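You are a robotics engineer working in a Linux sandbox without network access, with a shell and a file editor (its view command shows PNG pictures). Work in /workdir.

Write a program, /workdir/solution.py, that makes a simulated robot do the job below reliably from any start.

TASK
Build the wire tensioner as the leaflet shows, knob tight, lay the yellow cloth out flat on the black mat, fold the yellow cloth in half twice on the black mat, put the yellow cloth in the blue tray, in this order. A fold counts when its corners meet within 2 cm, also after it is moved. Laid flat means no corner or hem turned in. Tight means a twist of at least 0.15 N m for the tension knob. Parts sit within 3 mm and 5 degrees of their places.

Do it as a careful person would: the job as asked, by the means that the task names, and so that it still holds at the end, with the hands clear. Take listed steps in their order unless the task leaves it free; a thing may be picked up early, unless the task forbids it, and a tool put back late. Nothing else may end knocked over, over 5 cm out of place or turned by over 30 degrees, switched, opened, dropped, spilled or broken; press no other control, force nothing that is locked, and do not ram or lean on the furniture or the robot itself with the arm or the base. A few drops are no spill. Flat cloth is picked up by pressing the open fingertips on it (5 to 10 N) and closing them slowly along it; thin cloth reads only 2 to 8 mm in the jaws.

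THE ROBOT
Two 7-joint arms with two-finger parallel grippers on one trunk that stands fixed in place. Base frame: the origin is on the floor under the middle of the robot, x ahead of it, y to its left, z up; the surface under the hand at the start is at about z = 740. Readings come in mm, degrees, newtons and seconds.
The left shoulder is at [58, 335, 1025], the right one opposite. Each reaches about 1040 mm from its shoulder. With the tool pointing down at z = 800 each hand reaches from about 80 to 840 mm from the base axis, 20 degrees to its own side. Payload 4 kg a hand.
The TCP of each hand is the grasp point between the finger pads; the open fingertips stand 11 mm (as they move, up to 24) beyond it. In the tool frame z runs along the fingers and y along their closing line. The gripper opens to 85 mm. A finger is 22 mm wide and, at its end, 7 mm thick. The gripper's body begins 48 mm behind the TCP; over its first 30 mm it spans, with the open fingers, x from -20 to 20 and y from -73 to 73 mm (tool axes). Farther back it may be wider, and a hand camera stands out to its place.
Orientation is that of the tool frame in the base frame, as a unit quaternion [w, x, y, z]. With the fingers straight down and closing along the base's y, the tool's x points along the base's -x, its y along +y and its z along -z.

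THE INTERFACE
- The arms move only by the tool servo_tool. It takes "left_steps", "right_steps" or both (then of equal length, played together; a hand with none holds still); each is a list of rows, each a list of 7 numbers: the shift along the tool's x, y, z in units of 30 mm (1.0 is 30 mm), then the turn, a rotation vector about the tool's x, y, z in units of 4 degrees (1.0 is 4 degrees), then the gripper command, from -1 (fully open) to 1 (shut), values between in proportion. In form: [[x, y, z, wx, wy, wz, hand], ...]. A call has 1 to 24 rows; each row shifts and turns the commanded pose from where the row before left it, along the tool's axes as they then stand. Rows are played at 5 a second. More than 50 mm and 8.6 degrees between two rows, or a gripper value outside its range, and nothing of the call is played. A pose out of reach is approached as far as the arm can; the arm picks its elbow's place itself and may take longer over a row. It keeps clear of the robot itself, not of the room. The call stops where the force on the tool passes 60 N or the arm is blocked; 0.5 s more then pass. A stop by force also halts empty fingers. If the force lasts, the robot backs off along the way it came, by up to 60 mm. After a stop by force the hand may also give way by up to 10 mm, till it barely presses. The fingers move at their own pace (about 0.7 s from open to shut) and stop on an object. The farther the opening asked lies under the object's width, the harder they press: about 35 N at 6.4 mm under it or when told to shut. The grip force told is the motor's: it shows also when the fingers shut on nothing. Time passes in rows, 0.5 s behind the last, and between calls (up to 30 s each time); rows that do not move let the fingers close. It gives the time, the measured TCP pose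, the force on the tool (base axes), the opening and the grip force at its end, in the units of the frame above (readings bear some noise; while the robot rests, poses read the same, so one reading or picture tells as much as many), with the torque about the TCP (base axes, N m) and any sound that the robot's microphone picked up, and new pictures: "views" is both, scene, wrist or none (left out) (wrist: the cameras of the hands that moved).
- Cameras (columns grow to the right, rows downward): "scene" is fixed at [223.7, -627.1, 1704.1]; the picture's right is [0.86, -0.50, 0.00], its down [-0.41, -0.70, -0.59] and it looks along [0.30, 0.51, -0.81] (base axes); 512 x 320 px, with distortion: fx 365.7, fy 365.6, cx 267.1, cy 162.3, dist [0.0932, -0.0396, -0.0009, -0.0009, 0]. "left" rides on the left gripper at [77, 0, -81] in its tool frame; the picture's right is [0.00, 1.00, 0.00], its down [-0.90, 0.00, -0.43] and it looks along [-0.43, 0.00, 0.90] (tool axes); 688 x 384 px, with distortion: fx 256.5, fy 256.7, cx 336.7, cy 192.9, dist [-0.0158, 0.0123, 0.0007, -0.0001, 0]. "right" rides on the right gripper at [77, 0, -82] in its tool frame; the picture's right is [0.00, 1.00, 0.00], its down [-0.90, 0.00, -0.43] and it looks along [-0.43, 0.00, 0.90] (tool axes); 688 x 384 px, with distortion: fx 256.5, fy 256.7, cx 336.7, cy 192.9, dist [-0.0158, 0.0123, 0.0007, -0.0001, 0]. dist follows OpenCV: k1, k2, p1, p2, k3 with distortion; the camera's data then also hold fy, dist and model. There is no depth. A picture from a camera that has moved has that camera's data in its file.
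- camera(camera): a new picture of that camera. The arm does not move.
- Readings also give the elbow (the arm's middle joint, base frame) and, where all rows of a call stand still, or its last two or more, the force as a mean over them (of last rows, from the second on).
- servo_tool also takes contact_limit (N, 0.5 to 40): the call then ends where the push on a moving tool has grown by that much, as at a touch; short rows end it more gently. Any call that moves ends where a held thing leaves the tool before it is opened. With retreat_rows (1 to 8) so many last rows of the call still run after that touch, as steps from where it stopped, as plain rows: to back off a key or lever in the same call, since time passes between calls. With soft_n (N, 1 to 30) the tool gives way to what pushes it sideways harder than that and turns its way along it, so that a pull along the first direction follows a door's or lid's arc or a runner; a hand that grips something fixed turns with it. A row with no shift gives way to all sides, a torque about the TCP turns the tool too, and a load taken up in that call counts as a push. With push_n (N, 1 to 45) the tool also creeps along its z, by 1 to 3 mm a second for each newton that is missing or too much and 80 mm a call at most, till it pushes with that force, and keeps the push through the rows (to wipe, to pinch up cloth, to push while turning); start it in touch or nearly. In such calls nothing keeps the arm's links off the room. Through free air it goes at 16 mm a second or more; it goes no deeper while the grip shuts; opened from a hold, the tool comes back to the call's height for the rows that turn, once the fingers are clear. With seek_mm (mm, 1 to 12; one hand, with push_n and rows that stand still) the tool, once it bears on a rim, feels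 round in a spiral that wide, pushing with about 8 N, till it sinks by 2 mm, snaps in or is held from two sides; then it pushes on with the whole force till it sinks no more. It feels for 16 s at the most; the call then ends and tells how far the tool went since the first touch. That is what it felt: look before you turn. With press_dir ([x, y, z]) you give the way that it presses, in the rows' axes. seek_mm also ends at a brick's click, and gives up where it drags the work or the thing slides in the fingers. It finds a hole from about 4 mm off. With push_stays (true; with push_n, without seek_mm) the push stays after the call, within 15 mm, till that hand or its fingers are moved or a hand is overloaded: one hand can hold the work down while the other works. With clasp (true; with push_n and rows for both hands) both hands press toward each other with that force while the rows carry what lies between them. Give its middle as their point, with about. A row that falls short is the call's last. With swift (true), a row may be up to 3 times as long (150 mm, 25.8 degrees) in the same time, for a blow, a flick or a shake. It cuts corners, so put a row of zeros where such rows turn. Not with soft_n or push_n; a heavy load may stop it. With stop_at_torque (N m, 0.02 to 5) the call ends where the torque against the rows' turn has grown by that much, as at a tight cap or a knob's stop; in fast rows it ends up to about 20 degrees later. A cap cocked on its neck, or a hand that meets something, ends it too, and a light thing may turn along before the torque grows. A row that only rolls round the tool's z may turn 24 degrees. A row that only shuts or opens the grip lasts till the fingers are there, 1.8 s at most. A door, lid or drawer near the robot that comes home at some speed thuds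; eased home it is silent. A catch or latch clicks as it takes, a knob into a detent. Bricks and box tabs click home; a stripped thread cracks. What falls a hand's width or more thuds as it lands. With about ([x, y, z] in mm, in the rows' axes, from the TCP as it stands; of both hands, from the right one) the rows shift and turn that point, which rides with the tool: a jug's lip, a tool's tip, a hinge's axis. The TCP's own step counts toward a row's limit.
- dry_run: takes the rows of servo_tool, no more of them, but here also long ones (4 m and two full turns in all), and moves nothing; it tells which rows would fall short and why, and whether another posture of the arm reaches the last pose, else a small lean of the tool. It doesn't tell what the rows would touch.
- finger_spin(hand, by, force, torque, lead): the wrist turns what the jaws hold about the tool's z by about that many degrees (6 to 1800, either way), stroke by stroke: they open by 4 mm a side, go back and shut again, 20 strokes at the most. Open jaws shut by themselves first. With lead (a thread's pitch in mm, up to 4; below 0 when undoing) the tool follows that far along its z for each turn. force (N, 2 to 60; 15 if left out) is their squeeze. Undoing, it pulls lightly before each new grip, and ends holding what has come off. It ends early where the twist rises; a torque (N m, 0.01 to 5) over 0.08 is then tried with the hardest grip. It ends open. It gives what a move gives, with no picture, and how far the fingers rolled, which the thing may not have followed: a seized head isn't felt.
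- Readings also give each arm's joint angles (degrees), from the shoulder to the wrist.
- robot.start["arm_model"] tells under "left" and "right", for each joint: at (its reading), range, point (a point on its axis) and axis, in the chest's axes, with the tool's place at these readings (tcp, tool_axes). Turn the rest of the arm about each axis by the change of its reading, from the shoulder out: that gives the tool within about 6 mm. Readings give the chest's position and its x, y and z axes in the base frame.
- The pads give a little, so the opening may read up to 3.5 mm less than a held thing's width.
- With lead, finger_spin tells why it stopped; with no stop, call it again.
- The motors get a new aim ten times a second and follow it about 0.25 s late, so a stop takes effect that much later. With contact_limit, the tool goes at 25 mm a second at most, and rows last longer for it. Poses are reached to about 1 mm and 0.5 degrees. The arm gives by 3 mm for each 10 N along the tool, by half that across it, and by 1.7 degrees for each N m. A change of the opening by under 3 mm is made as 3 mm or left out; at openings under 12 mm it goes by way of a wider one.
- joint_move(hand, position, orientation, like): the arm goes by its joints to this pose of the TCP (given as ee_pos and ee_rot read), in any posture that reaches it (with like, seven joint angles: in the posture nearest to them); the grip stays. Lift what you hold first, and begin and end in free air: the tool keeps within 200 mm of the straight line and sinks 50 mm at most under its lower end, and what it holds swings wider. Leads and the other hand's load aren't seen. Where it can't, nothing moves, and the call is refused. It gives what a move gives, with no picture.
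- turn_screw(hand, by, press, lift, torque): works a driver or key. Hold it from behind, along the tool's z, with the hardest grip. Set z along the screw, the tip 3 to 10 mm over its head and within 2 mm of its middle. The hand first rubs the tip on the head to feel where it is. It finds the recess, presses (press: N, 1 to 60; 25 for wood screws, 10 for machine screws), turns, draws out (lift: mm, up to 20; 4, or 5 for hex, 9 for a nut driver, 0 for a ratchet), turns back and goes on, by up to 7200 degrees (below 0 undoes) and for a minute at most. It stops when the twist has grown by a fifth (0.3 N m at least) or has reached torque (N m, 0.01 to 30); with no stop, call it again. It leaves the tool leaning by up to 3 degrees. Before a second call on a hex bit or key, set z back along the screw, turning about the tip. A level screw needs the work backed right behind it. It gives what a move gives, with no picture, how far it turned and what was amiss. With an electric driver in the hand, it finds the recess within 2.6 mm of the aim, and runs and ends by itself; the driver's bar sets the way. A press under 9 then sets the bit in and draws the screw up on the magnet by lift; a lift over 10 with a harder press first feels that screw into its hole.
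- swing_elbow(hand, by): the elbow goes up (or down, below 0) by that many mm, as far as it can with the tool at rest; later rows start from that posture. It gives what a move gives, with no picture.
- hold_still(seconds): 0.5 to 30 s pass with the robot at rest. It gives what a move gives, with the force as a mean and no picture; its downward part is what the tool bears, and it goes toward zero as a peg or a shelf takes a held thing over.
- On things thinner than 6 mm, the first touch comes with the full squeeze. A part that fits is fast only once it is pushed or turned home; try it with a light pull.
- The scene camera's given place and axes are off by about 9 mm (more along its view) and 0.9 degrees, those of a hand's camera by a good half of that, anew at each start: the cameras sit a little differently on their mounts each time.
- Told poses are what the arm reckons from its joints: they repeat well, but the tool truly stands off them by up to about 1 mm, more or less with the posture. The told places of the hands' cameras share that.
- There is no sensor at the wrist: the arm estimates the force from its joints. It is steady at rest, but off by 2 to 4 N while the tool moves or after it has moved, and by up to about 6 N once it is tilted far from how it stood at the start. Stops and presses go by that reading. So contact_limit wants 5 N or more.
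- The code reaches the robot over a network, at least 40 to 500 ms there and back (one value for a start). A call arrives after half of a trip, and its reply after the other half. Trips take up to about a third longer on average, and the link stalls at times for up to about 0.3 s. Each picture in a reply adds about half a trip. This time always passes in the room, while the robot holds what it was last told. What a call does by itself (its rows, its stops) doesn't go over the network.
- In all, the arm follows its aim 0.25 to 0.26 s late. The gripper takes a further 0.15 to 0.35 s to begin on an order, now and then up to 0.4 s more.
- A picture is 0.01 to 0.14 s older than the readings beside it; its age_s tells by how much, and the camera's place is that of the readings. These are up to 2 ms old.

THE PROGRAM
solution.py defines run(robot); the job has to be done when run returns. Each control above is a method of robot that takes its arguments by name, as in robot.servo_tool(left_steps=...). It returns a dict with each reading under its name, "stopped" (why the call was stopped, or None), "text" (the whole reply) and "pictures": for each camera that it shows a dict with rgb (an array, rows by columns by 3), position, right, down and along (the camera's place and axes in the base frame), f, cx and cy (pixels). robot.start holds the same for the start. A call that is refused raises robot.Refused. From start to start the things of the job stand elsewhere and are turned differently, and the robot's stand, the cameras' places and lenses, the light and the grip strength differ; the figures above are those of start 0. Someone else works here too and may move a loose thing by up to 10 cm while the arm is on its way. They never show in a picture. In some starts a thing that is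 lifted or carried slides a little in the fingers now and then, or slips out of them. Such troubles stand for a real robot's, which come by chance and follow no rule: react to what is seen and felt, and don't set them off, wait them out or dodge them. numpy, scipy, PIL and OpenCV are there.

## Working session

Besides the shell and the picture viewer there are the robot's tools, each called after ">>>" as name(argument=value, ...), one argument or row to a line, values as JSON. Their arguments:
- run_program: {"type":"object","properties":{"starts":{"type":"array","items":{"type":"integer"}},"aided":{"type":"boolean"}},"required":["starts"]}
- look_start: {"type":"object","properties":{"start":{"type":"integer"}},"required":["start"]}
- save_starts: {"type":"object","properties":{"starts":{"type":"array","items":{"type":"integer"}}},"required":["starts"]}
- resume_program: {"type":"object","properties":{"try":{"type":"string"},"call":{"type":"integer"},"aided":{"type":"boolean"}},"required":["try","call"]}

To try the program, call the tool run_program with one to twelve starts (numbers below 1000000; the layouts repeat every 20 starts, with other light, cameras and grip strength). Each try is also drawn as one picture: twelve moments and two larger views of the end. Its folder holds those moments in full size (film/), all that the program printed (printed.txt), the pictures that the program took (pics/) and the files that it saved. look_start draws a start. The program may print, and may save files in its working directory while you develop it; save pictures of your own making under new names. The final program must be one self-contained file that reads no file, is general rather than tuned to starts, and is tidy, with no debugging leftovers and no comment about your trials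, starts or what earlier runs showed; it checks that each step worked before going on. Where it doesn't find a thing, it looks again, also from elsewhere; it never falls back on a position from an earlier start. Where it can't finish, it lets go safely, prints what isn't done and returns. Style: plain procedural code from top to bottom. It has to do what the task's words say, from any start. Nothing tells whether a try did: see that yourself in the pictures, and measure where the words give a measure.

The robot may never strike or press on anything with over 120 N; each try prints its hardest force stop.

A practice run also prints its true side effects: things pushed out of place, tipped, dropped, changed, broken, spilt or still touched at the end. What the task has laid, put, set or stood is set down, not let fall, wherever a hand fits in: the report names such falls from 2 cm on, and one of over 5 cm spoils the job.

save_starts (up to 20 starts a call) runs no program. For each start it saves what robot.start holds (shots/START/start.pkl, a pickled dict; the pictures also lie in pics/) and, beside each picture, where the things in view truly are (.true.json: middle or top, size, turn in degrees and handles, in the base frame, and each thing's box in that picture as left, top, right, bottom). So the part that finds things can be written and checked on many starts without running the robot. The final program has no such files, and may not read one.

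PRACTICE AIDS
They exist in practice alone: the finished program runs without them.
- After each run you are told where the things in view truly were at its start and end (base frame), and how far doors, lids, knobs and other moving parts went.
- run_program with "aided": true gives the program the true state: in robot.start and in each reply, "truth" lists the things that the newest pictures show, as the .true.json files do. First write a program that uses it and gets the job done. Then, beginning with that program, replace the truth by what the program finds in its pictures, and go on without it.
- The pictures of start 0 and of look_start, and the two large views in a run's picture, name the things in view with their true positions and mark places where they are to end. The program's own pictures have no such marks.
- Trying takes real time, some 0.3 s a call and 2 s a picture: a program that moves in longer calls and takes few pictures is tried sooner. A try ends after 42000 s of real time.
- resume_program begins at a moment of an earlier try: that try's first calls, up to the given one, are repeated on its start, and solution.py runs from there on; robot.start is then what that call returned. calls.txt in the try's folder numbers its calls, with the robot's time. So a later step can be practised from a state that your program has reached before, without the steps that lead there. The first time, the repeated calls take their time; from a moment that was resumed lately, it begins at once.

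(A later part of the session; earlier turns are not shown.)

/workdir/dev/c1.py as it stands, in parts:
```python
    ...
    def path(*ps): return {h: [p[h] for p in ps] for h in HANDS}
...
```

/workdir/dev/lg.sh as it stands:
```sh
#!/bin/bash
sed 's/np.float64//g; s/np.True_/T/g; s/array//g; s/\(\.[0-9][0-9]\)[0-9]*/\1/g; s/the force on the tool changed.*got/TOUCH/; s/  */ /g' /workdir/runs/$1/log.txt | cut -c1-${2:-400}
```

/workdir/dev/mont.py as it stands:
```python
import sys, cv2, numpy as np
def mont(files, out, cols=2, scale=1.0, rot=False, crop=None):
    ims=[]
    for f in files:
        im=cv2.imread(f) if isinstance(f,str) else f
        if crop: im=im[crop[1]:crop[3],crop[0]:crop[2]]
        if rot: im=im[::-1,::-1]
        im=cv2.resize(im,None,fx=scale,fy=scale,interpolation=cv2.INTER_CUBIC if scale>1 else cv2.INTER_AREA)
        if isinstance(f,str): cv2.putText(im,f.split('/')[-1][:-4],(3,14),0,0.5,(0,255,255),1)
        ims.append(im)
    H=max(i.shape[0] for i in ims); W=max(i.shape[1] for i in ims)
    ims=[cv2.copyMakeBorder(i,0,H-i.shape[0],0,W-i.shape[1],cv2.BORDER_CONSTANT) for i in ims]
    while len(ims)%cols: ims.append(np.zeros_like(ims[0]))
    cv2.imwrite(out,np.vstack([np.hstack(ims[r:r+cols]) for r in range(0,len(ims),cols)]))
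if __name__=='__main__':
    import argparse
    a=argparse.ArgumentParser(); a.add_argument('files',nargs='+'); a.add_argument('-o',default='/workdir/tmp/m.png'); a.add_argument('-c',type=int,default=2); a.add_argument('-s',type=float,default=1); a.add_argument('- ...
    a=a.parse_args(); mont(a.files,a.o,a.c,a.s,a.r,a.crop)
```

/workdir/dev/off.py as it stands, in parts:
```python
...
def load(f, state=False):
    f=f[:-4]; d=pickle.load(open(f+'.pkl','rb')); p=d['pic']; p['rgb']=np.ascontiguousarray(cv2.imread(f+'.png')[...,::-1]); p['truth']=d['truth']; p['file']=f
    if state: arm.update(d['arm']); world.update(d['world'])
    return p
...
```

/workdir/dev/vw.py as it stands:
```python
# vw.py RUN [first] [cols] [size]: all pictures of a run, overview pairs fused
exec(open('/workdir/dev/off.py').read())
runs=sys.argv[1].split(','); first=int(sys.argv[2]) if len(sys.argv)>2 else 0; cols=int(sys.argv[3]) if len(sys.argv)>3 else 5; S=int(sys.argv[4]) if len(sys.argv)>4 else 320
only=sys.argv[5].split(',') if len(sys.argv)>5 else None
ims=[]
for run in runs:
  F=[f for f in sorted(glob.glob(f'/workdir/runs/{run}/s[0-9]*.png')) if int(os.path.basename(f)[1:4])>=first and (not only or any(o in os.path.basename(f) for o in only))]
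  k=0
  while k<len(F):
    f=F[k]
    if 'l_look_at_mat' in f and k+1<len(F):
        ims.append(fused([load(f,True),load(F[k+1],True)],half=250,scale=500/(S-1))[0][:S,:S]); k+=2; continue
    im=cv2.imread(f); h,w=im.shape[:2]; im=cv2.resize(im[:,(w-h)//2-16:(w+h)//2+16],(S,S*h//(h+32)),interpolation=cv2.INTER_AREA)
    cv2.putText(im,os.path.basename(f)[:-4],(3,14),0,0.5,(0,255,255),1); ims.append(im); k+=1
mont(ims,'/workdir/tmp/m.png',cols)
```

View /workdir/tmp/m.png

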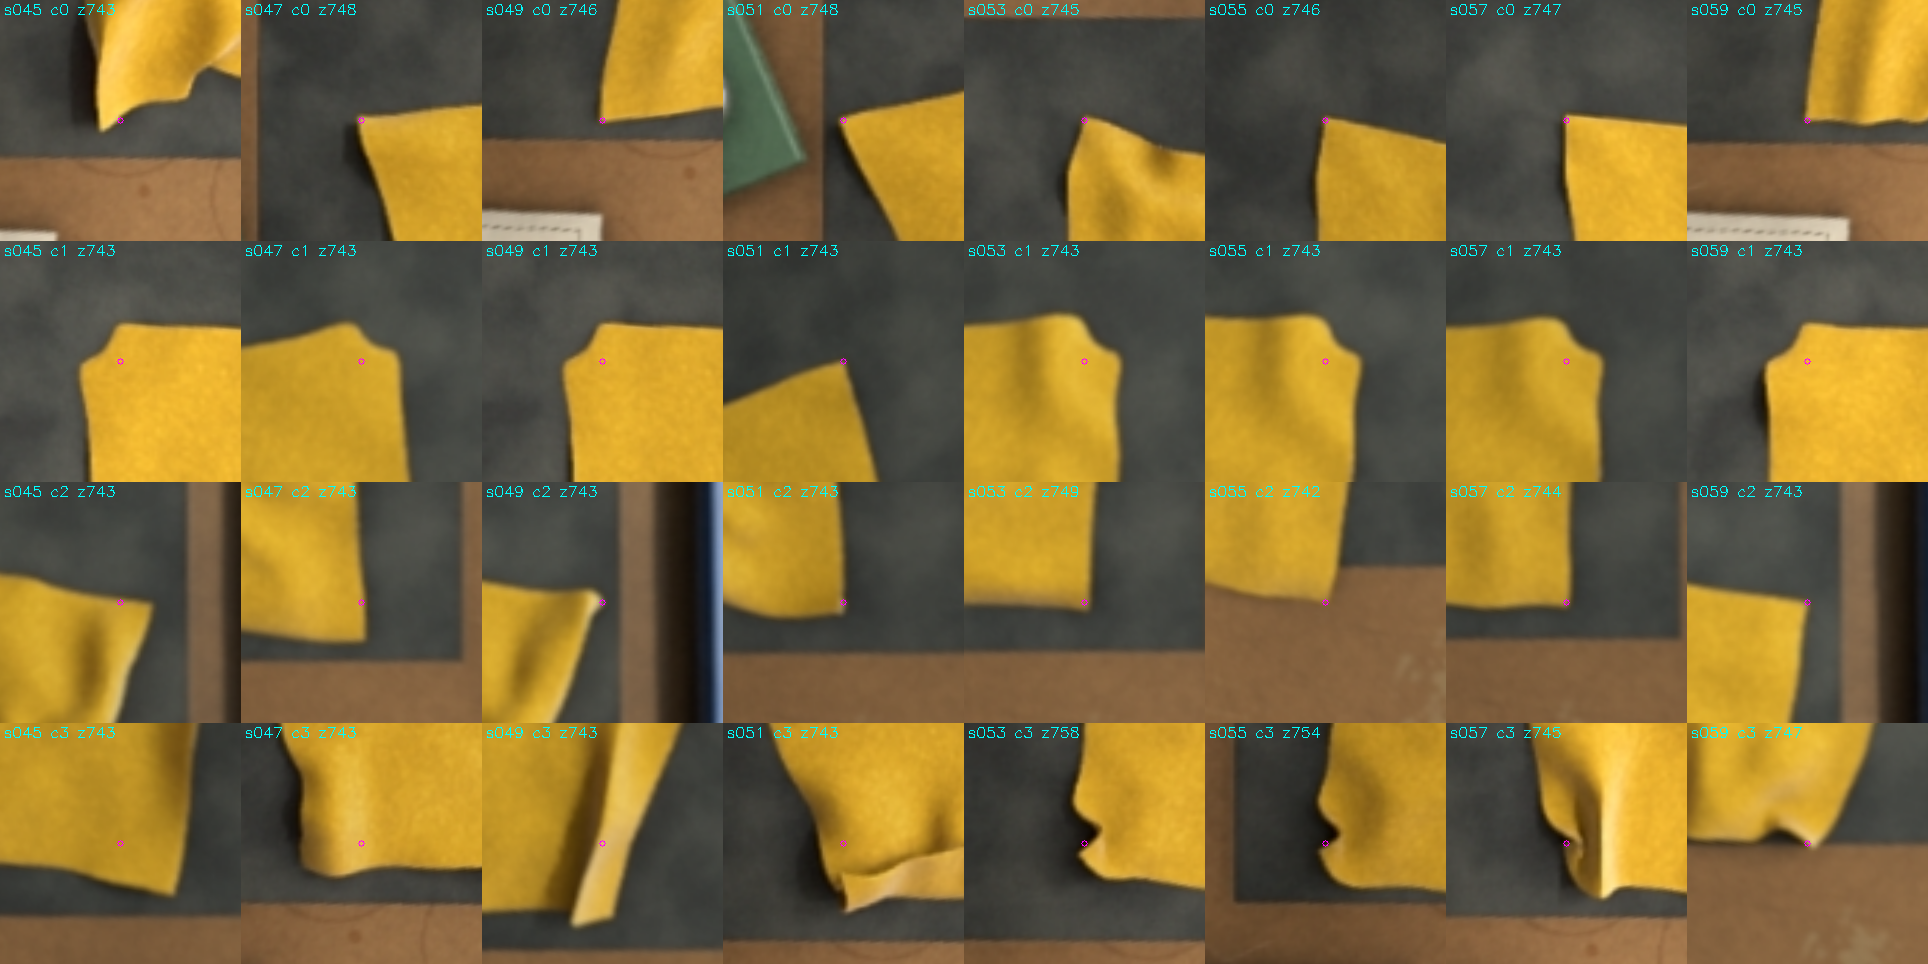

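```bash
cd /workdir/dev; python3 - <<'EOF'
import glob,pickle,os
for s in (4,8,0,6):
    last=None
    for f in sorted(glob.glob(f'/workdir/runs/024_start{s}/s*.pkl')):
        d=pickle.load(open(f,'rb')); t=d['truth'].get('white tub')
        if t:
            k=(tuple(round(v) for v in t[0]['middle']), round(t[0].get('turn',t[0].get('turn_deg',0))))
            if k!=last: print(s,os.path.basename(f),d['time'],k)
            last=k
print(t)
EOF
./lg.sh 024_start4 150 | sed -n 5,12p; ./lg.sh 024_start8 150 | sed -n 5,12p; python3 vw.py 024_start4,024_start8 19 4 400 find_heap,fetch_cloth
```

```text
[120|191|s20] heap [706. 418.] 7.8 [706. 417.9 784.5 186.5 -0.1 -0.1]
[136|274|s20] draped [[774, 438, 781], [691, 516, 745], [601, 392, 776], [690, 315, 745]] 0.25 798.0 [4.7, 85.2]
[143|293|s22] VIEW [[601, 104, 743], [676, 249, 741], [482, 279, 743], [478, 226, 748]] 0.32 789.0 [85.2, 85.2]
[143|293|s22] choice 0.31 0 None False None
[162|316|s22] pinched [('left', 3.1, ([604., 129., 768., 86., 0., -0.]))]
[178|368|s22] draped [[601, 104, 743], [676, 249, 741], [482, 279, 743], [478, 226, 748]] 0.32 789.0 [3.1, 85.2]
[186|380|s24] VIEW [[646, 255, 772], [486, 118, 744], [282, 17, 744], [438, 151, 743]] 0.39 780.0 [85.2, 85.2]
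[186|380|s24] choice 0.36 0 None True (False, 54.18, (1.0), 250)
[107|141|s20] heap [734. 327.] 2.0 [734.2 326.8 784.2 179.1 -0. -0. ]
[122|194|s20] draped [[756, 403, 781], [643, 388, 745], [684, 240, 776], [799, 260, 745]] 0.25 798.0 [2.0, 85.3]
[128|209|s22] VIEW [[438, 35, 743], [432, 91, 743], [534, 95, 746], [576, 118, 743]] 0.36 780.0 [85.3, 85.3]
[128|209|s22] choice 0.35 0 None False None
[147|257|s22] pinched [('left', 5.1, ([553., 28., 768., 114., 0., -0.]))]
[161|309|s22] draped [[438, 35, 743], [432, 91, 743], [534, 95, 746], [576, 118, 743]] 0.36 780.0 [2.4, 85.3]
[168|321|s24] VIEW [[608, 229, 744], [547, 173, 747], [327, 58, 746], [498, -44, 743]] 0.46 770.0 [84.7, 85.3]
[168|321|s24] choice 0.45 0 0.39 True (False, 66.42, (1.0), 250)Traceback (most recent call last):
  File "<stdin>", line 7, in <module>
KeyError: 'middle'
```

View /workdir/runs/024_start8/film.png

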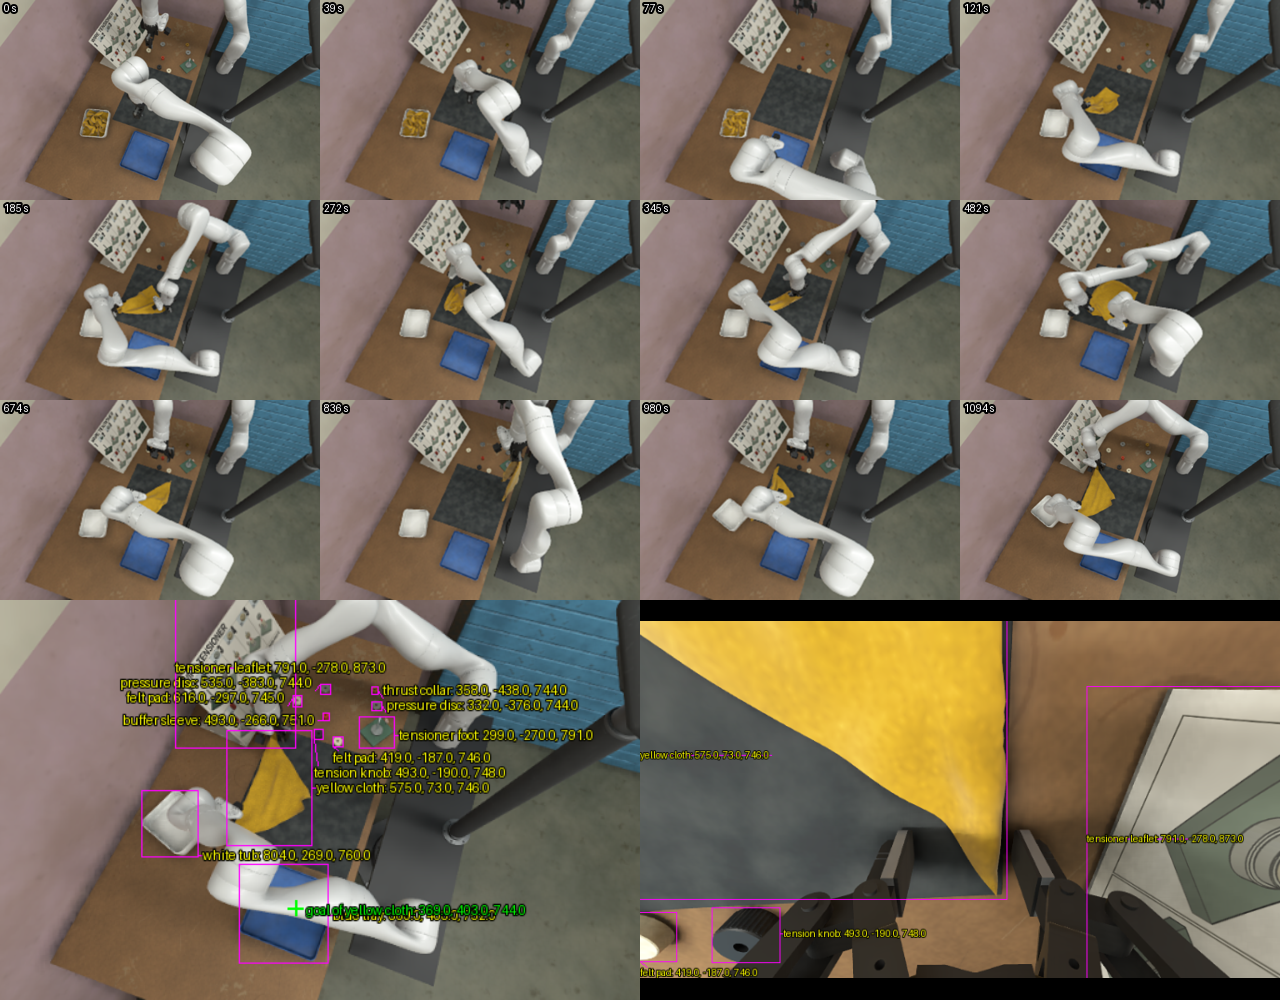

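```bash
cd /workdir/dev; python3 - <<'EOF'
import glob,pickle,os,json
for s in (4,8):
    last=None
    for f in sorted(glob.glob(f'/workdir/runs/024_start{s}/s*.pkl')):
        d=pickle.load(open(f,'rb')); t=d['truth'].get('white tub')
        if t:
            k=str({a:b for a,b in t[0].items() if 'box' not in a})
            if k!=last: print(s,os.path.basename(f),d['time'],k)
            last=k
import numpy as np
def corners(t,key):
    c=np.array(t[key][:2]); a=np.radians(t['turn']); u=np.array([np.cos(a),np.sin(a)]); v=np.array([-u[1],u[0]]); sx,sy=t['size'][:2]
    return np.array([c+i*sx/2*u+j*sy/2*v for i in(-1,1) for j in(-1,1)])
for i in range(20):
    T={}
    for h in ('scene','left','right'):
        for x in json.load(open(f'/workdir/shots/{i}/pics/000_{h}.true.json'))['things']: T[x['name']]=x
    if i==1: print(T['tensioner leaflet'],T['white tub'],T['black mat'])
EOF
./lg.sh 024_start8 150 | awk -F'[][|]' '$2>830 && $2<985'
```

```text
4 s004_l_calibrate.pkl 24.6 {'name': 'white tub', 'centre': [699.0, 410.0, 760.0], 'size': [170.0, 150.0, 40.0], 'yaw': -127.0, 'tilt': 0, 'foot_top_z': [740.0, 780.0]}
4 s035_l_look_at_mat.pkl 406.4 {'name': 'white tub', 'centre': [693.0, 416.0, 760.0], 'size': [170.0, 150.0, 40.0], 'yaw': -127.0, 'tilt': 0, 'foot_top_z': [740.0, 780.0]}
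4 s037_l_look_at_mat.pkl 483.3 {'name': 'white tub', 'centre': [677.0, 424.0, 760.0], 'size': [170.0, 150.0, 40.0], 'yaw': -129.0, 'tilt': 0, 'foot_top_z': [740.0, 780.0]}
4 s043_l_look_at_mat.pkl 616.1 {'name': 'white tub', 'centre': [677.0, 425.0, 760.0], 'size': [170.0, 150.0, 40.0], 'yaw': -129.0, 'tilt': 0, 'foot_top_z': [740.0, 780.0]}
4 s047_l_look_at_mat.pkl 670.1 {'name': 'white tub', 'centre': [664.0, 426.0, 760.0], 'size': [170.0, 150.0, 40.0], 'yaw': -128.0, 'tilt': 0, 'foot_top_z': [740.0, 780.0]}
4 s057_l_look_at_mat.pkl 870.5 {'name': 'white tub', 'centre': [667.0, 430.0, 760.0], 'size': [170.0, 150.0, 40.0], 'yaw': -126.0, 'tilt': 0, 'foot_top_z': [740.0, 780.0]}
4 s059_l_look_at_mat.pkl 884.4 {'name': 'white tub', 'centre': [654.0, 430.0, 760.0], 'size': [170.0, 150.0, 40.0], 'yaw': -124.0, 'tilt': 0, 'foot_top_z': [740.0, 780.0]}
4 s061_l_look_at_mat.pkl 922.7 {'name': 'white tub', 'centre': [649.0, 439.0, 760.0], 'size': [170.0, 150.0, 40.0], 'yaw': -127.0, 'tilt': 0, 'foot_top_z': [740.0, 780.0]}
4 s063_l_look_at_mat.pkl 1002.6 {'name': 'white tub', 'centre': [642.0, 441.0, 760.0], 'size': [170.0, 150.0, 40.0], 'yaw': -109.0, 'tilt': 0, 'foot_top_z': [740.0, 780.0]}
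8 s002_l_look_for_mat.pkl 13.2 {'name': 'white tub', 'centre': [731.0, 326.0, 760.0], 'size': [170.0, 150.0, 40.0], 'yaw': -75.0, 'tilt': 0, 'foot_top_z': [740.0, 780.0]}
8 s047_l_look_at_mat.pkl 629.2 {'name': 'white tub', 'centre': [737.0, 329.0, 760.0], 'size': [170.0, 150.0, 40.0], 'yaw': -74.0, 'tilt': 0, 'foot_top_z': [740.0, 780.0]}
8 s049_l_look_at_mat.pkl 673.7 {'name': 'white tub', 'centre': [738.0, 329.0, 760.0], 'size': [170.0, 150.0, 40.0], 'yaw': -74.0, 'tilt': 0, 'foot_top_z': [740.0, 780.0]}
8 s063_l_look_at_mat.pkl 979.8 {'name': 'white tub', 'centre': [782.0, 286.0, 760.0], 'size': [170.0, 150.0, 40.0], 'yaw': -18.0, 'tilt': 0, 'foot_top_z': [740.0, 780.0]}
{'name': 'tensioner leaflet', 'centre': [781.0, -292.0, 873.0], 'size': [420.0, 193.0, 265.0], 'yaw': -92.0, 'tilt': 0, 'foot_top_z': [740.0, 1005.0], 'box': [169, 228, 441, 388]} {'name': 'white tub', 'centre': [592.0, 426.0, 760.0], 'size': [170.0, 150.0, 40.0], 'yaw': -90.0, 'tilt': 0, 'foot_top_z': [740.0, 780.0], 'box': [648, 149, 693, 235]} {'name': 'black mat', 'top': [445.0, 50.0, 742.0], 'size': [440.0, 420.0], 'yaw': -90.0}
[842|1968|s56] draped [[653, 291, 750], [472, 86, 756], [640, -158, 754], [473, 46, 743]] 0.53 767.0 [2.4, 85.3]
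[849|1976|s58] VIEW [[279, 21, 743], [458, 56, 743], [648, 235, 752], [499, 61, 743]] 0.4 779.0 [85.3, 85.3]
[849|1976|s58] choice 0.36 0 None True (False, 57.89, (1.0), 250)
[864|1995|s58] pinched [('left', 2.4, ([625., 222., 766., 210., 0., -0.])), ('right', 2.4, ([ 309., 24., 766., -170., 0., -0.]))]
[900|2105|s60] VIEW [[634, -155, 743], [464, 32, 743], [630, 278, 751], [473, 72, 752]] 0.4 770.0 [84.7, 85.3]
[900|2105|s60] choice 0.38 0 None True (False, -0.65, (1.0), 250)
[918|2158|s60] pinched [('left', 2.7, ([636., 237., 766., 101., -0., -0.])), ('right', 2.7, ([ 640., -125., 766., -101., 0., -0.]))]
[941|2230|s62] VIEW [[640, -150, 746], [456, 42, 743], [652, 284, 747], [471, 87, 757]] 0.42 771.0 [85.3, 85.3]
[941|2230|s62] choice 0.41 0 0.33 True (False, 1.33, (1.0), 250)
[959|2271|s62] pinched [('left', 3.1, ([652., 258., 765., 103., -0., 0.])), ('right', 2.7, ([ 644., -122., 766., -97., 0., -0.]))]
[980|2344|s64] VIEW [[641, -152, 743], [450, 34, 743], [652, 284, 745], [458, 81, 759]] 0.45 786.0 [85.3, 85.3]
[980|2344|s64] choice 0.45 0 0.28 True (False, 0.83, (1.0), 250)
```

```bash
cd /workdir/dev; ls ../runs | tail -14; ls ../runs/023_start5/*.png; python3 - <<'EOF'
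exec(open('/workdir/dev/off.py').read())
F=[f for f in sorted(glob.glob('/workdir/runs/023_start5/s*.png')) if any(k in f for k in ('mid','end','rel'))]
mont([cv2.imread(f) for f in F],'/workdir/tmp/m.png',2)
EOF
```

```text
018_start5
019_start5
020_start5
021_start5
022_start3
023_start5
024_start0
024_start1
024_start2
024_start3
024_start4
024_start6
024_start7
024_start8
../runs/023_start5/film.png
../runs/023_start5/s001_s_x.png
../runs/023_start5/s002_s_p.png
../runs/023_start5/s003_s_hang.png
../runs/023_start5/s004_s_half.png
../runs/023_start5/s005_l_mid.png
../runs/023_start5/s006_r_mid.png
../runs/023_start5/s007_l_end.png
../runs/023_start5/s008_r_end.png
../runs/023_start5/s009_l_rel.png
../runs/023_start5/s010_r_rel.png
../runs/023_start5/s011_l_look_at_mat.png
../runs/023_start5/s012_r_look_at_mat.png
```

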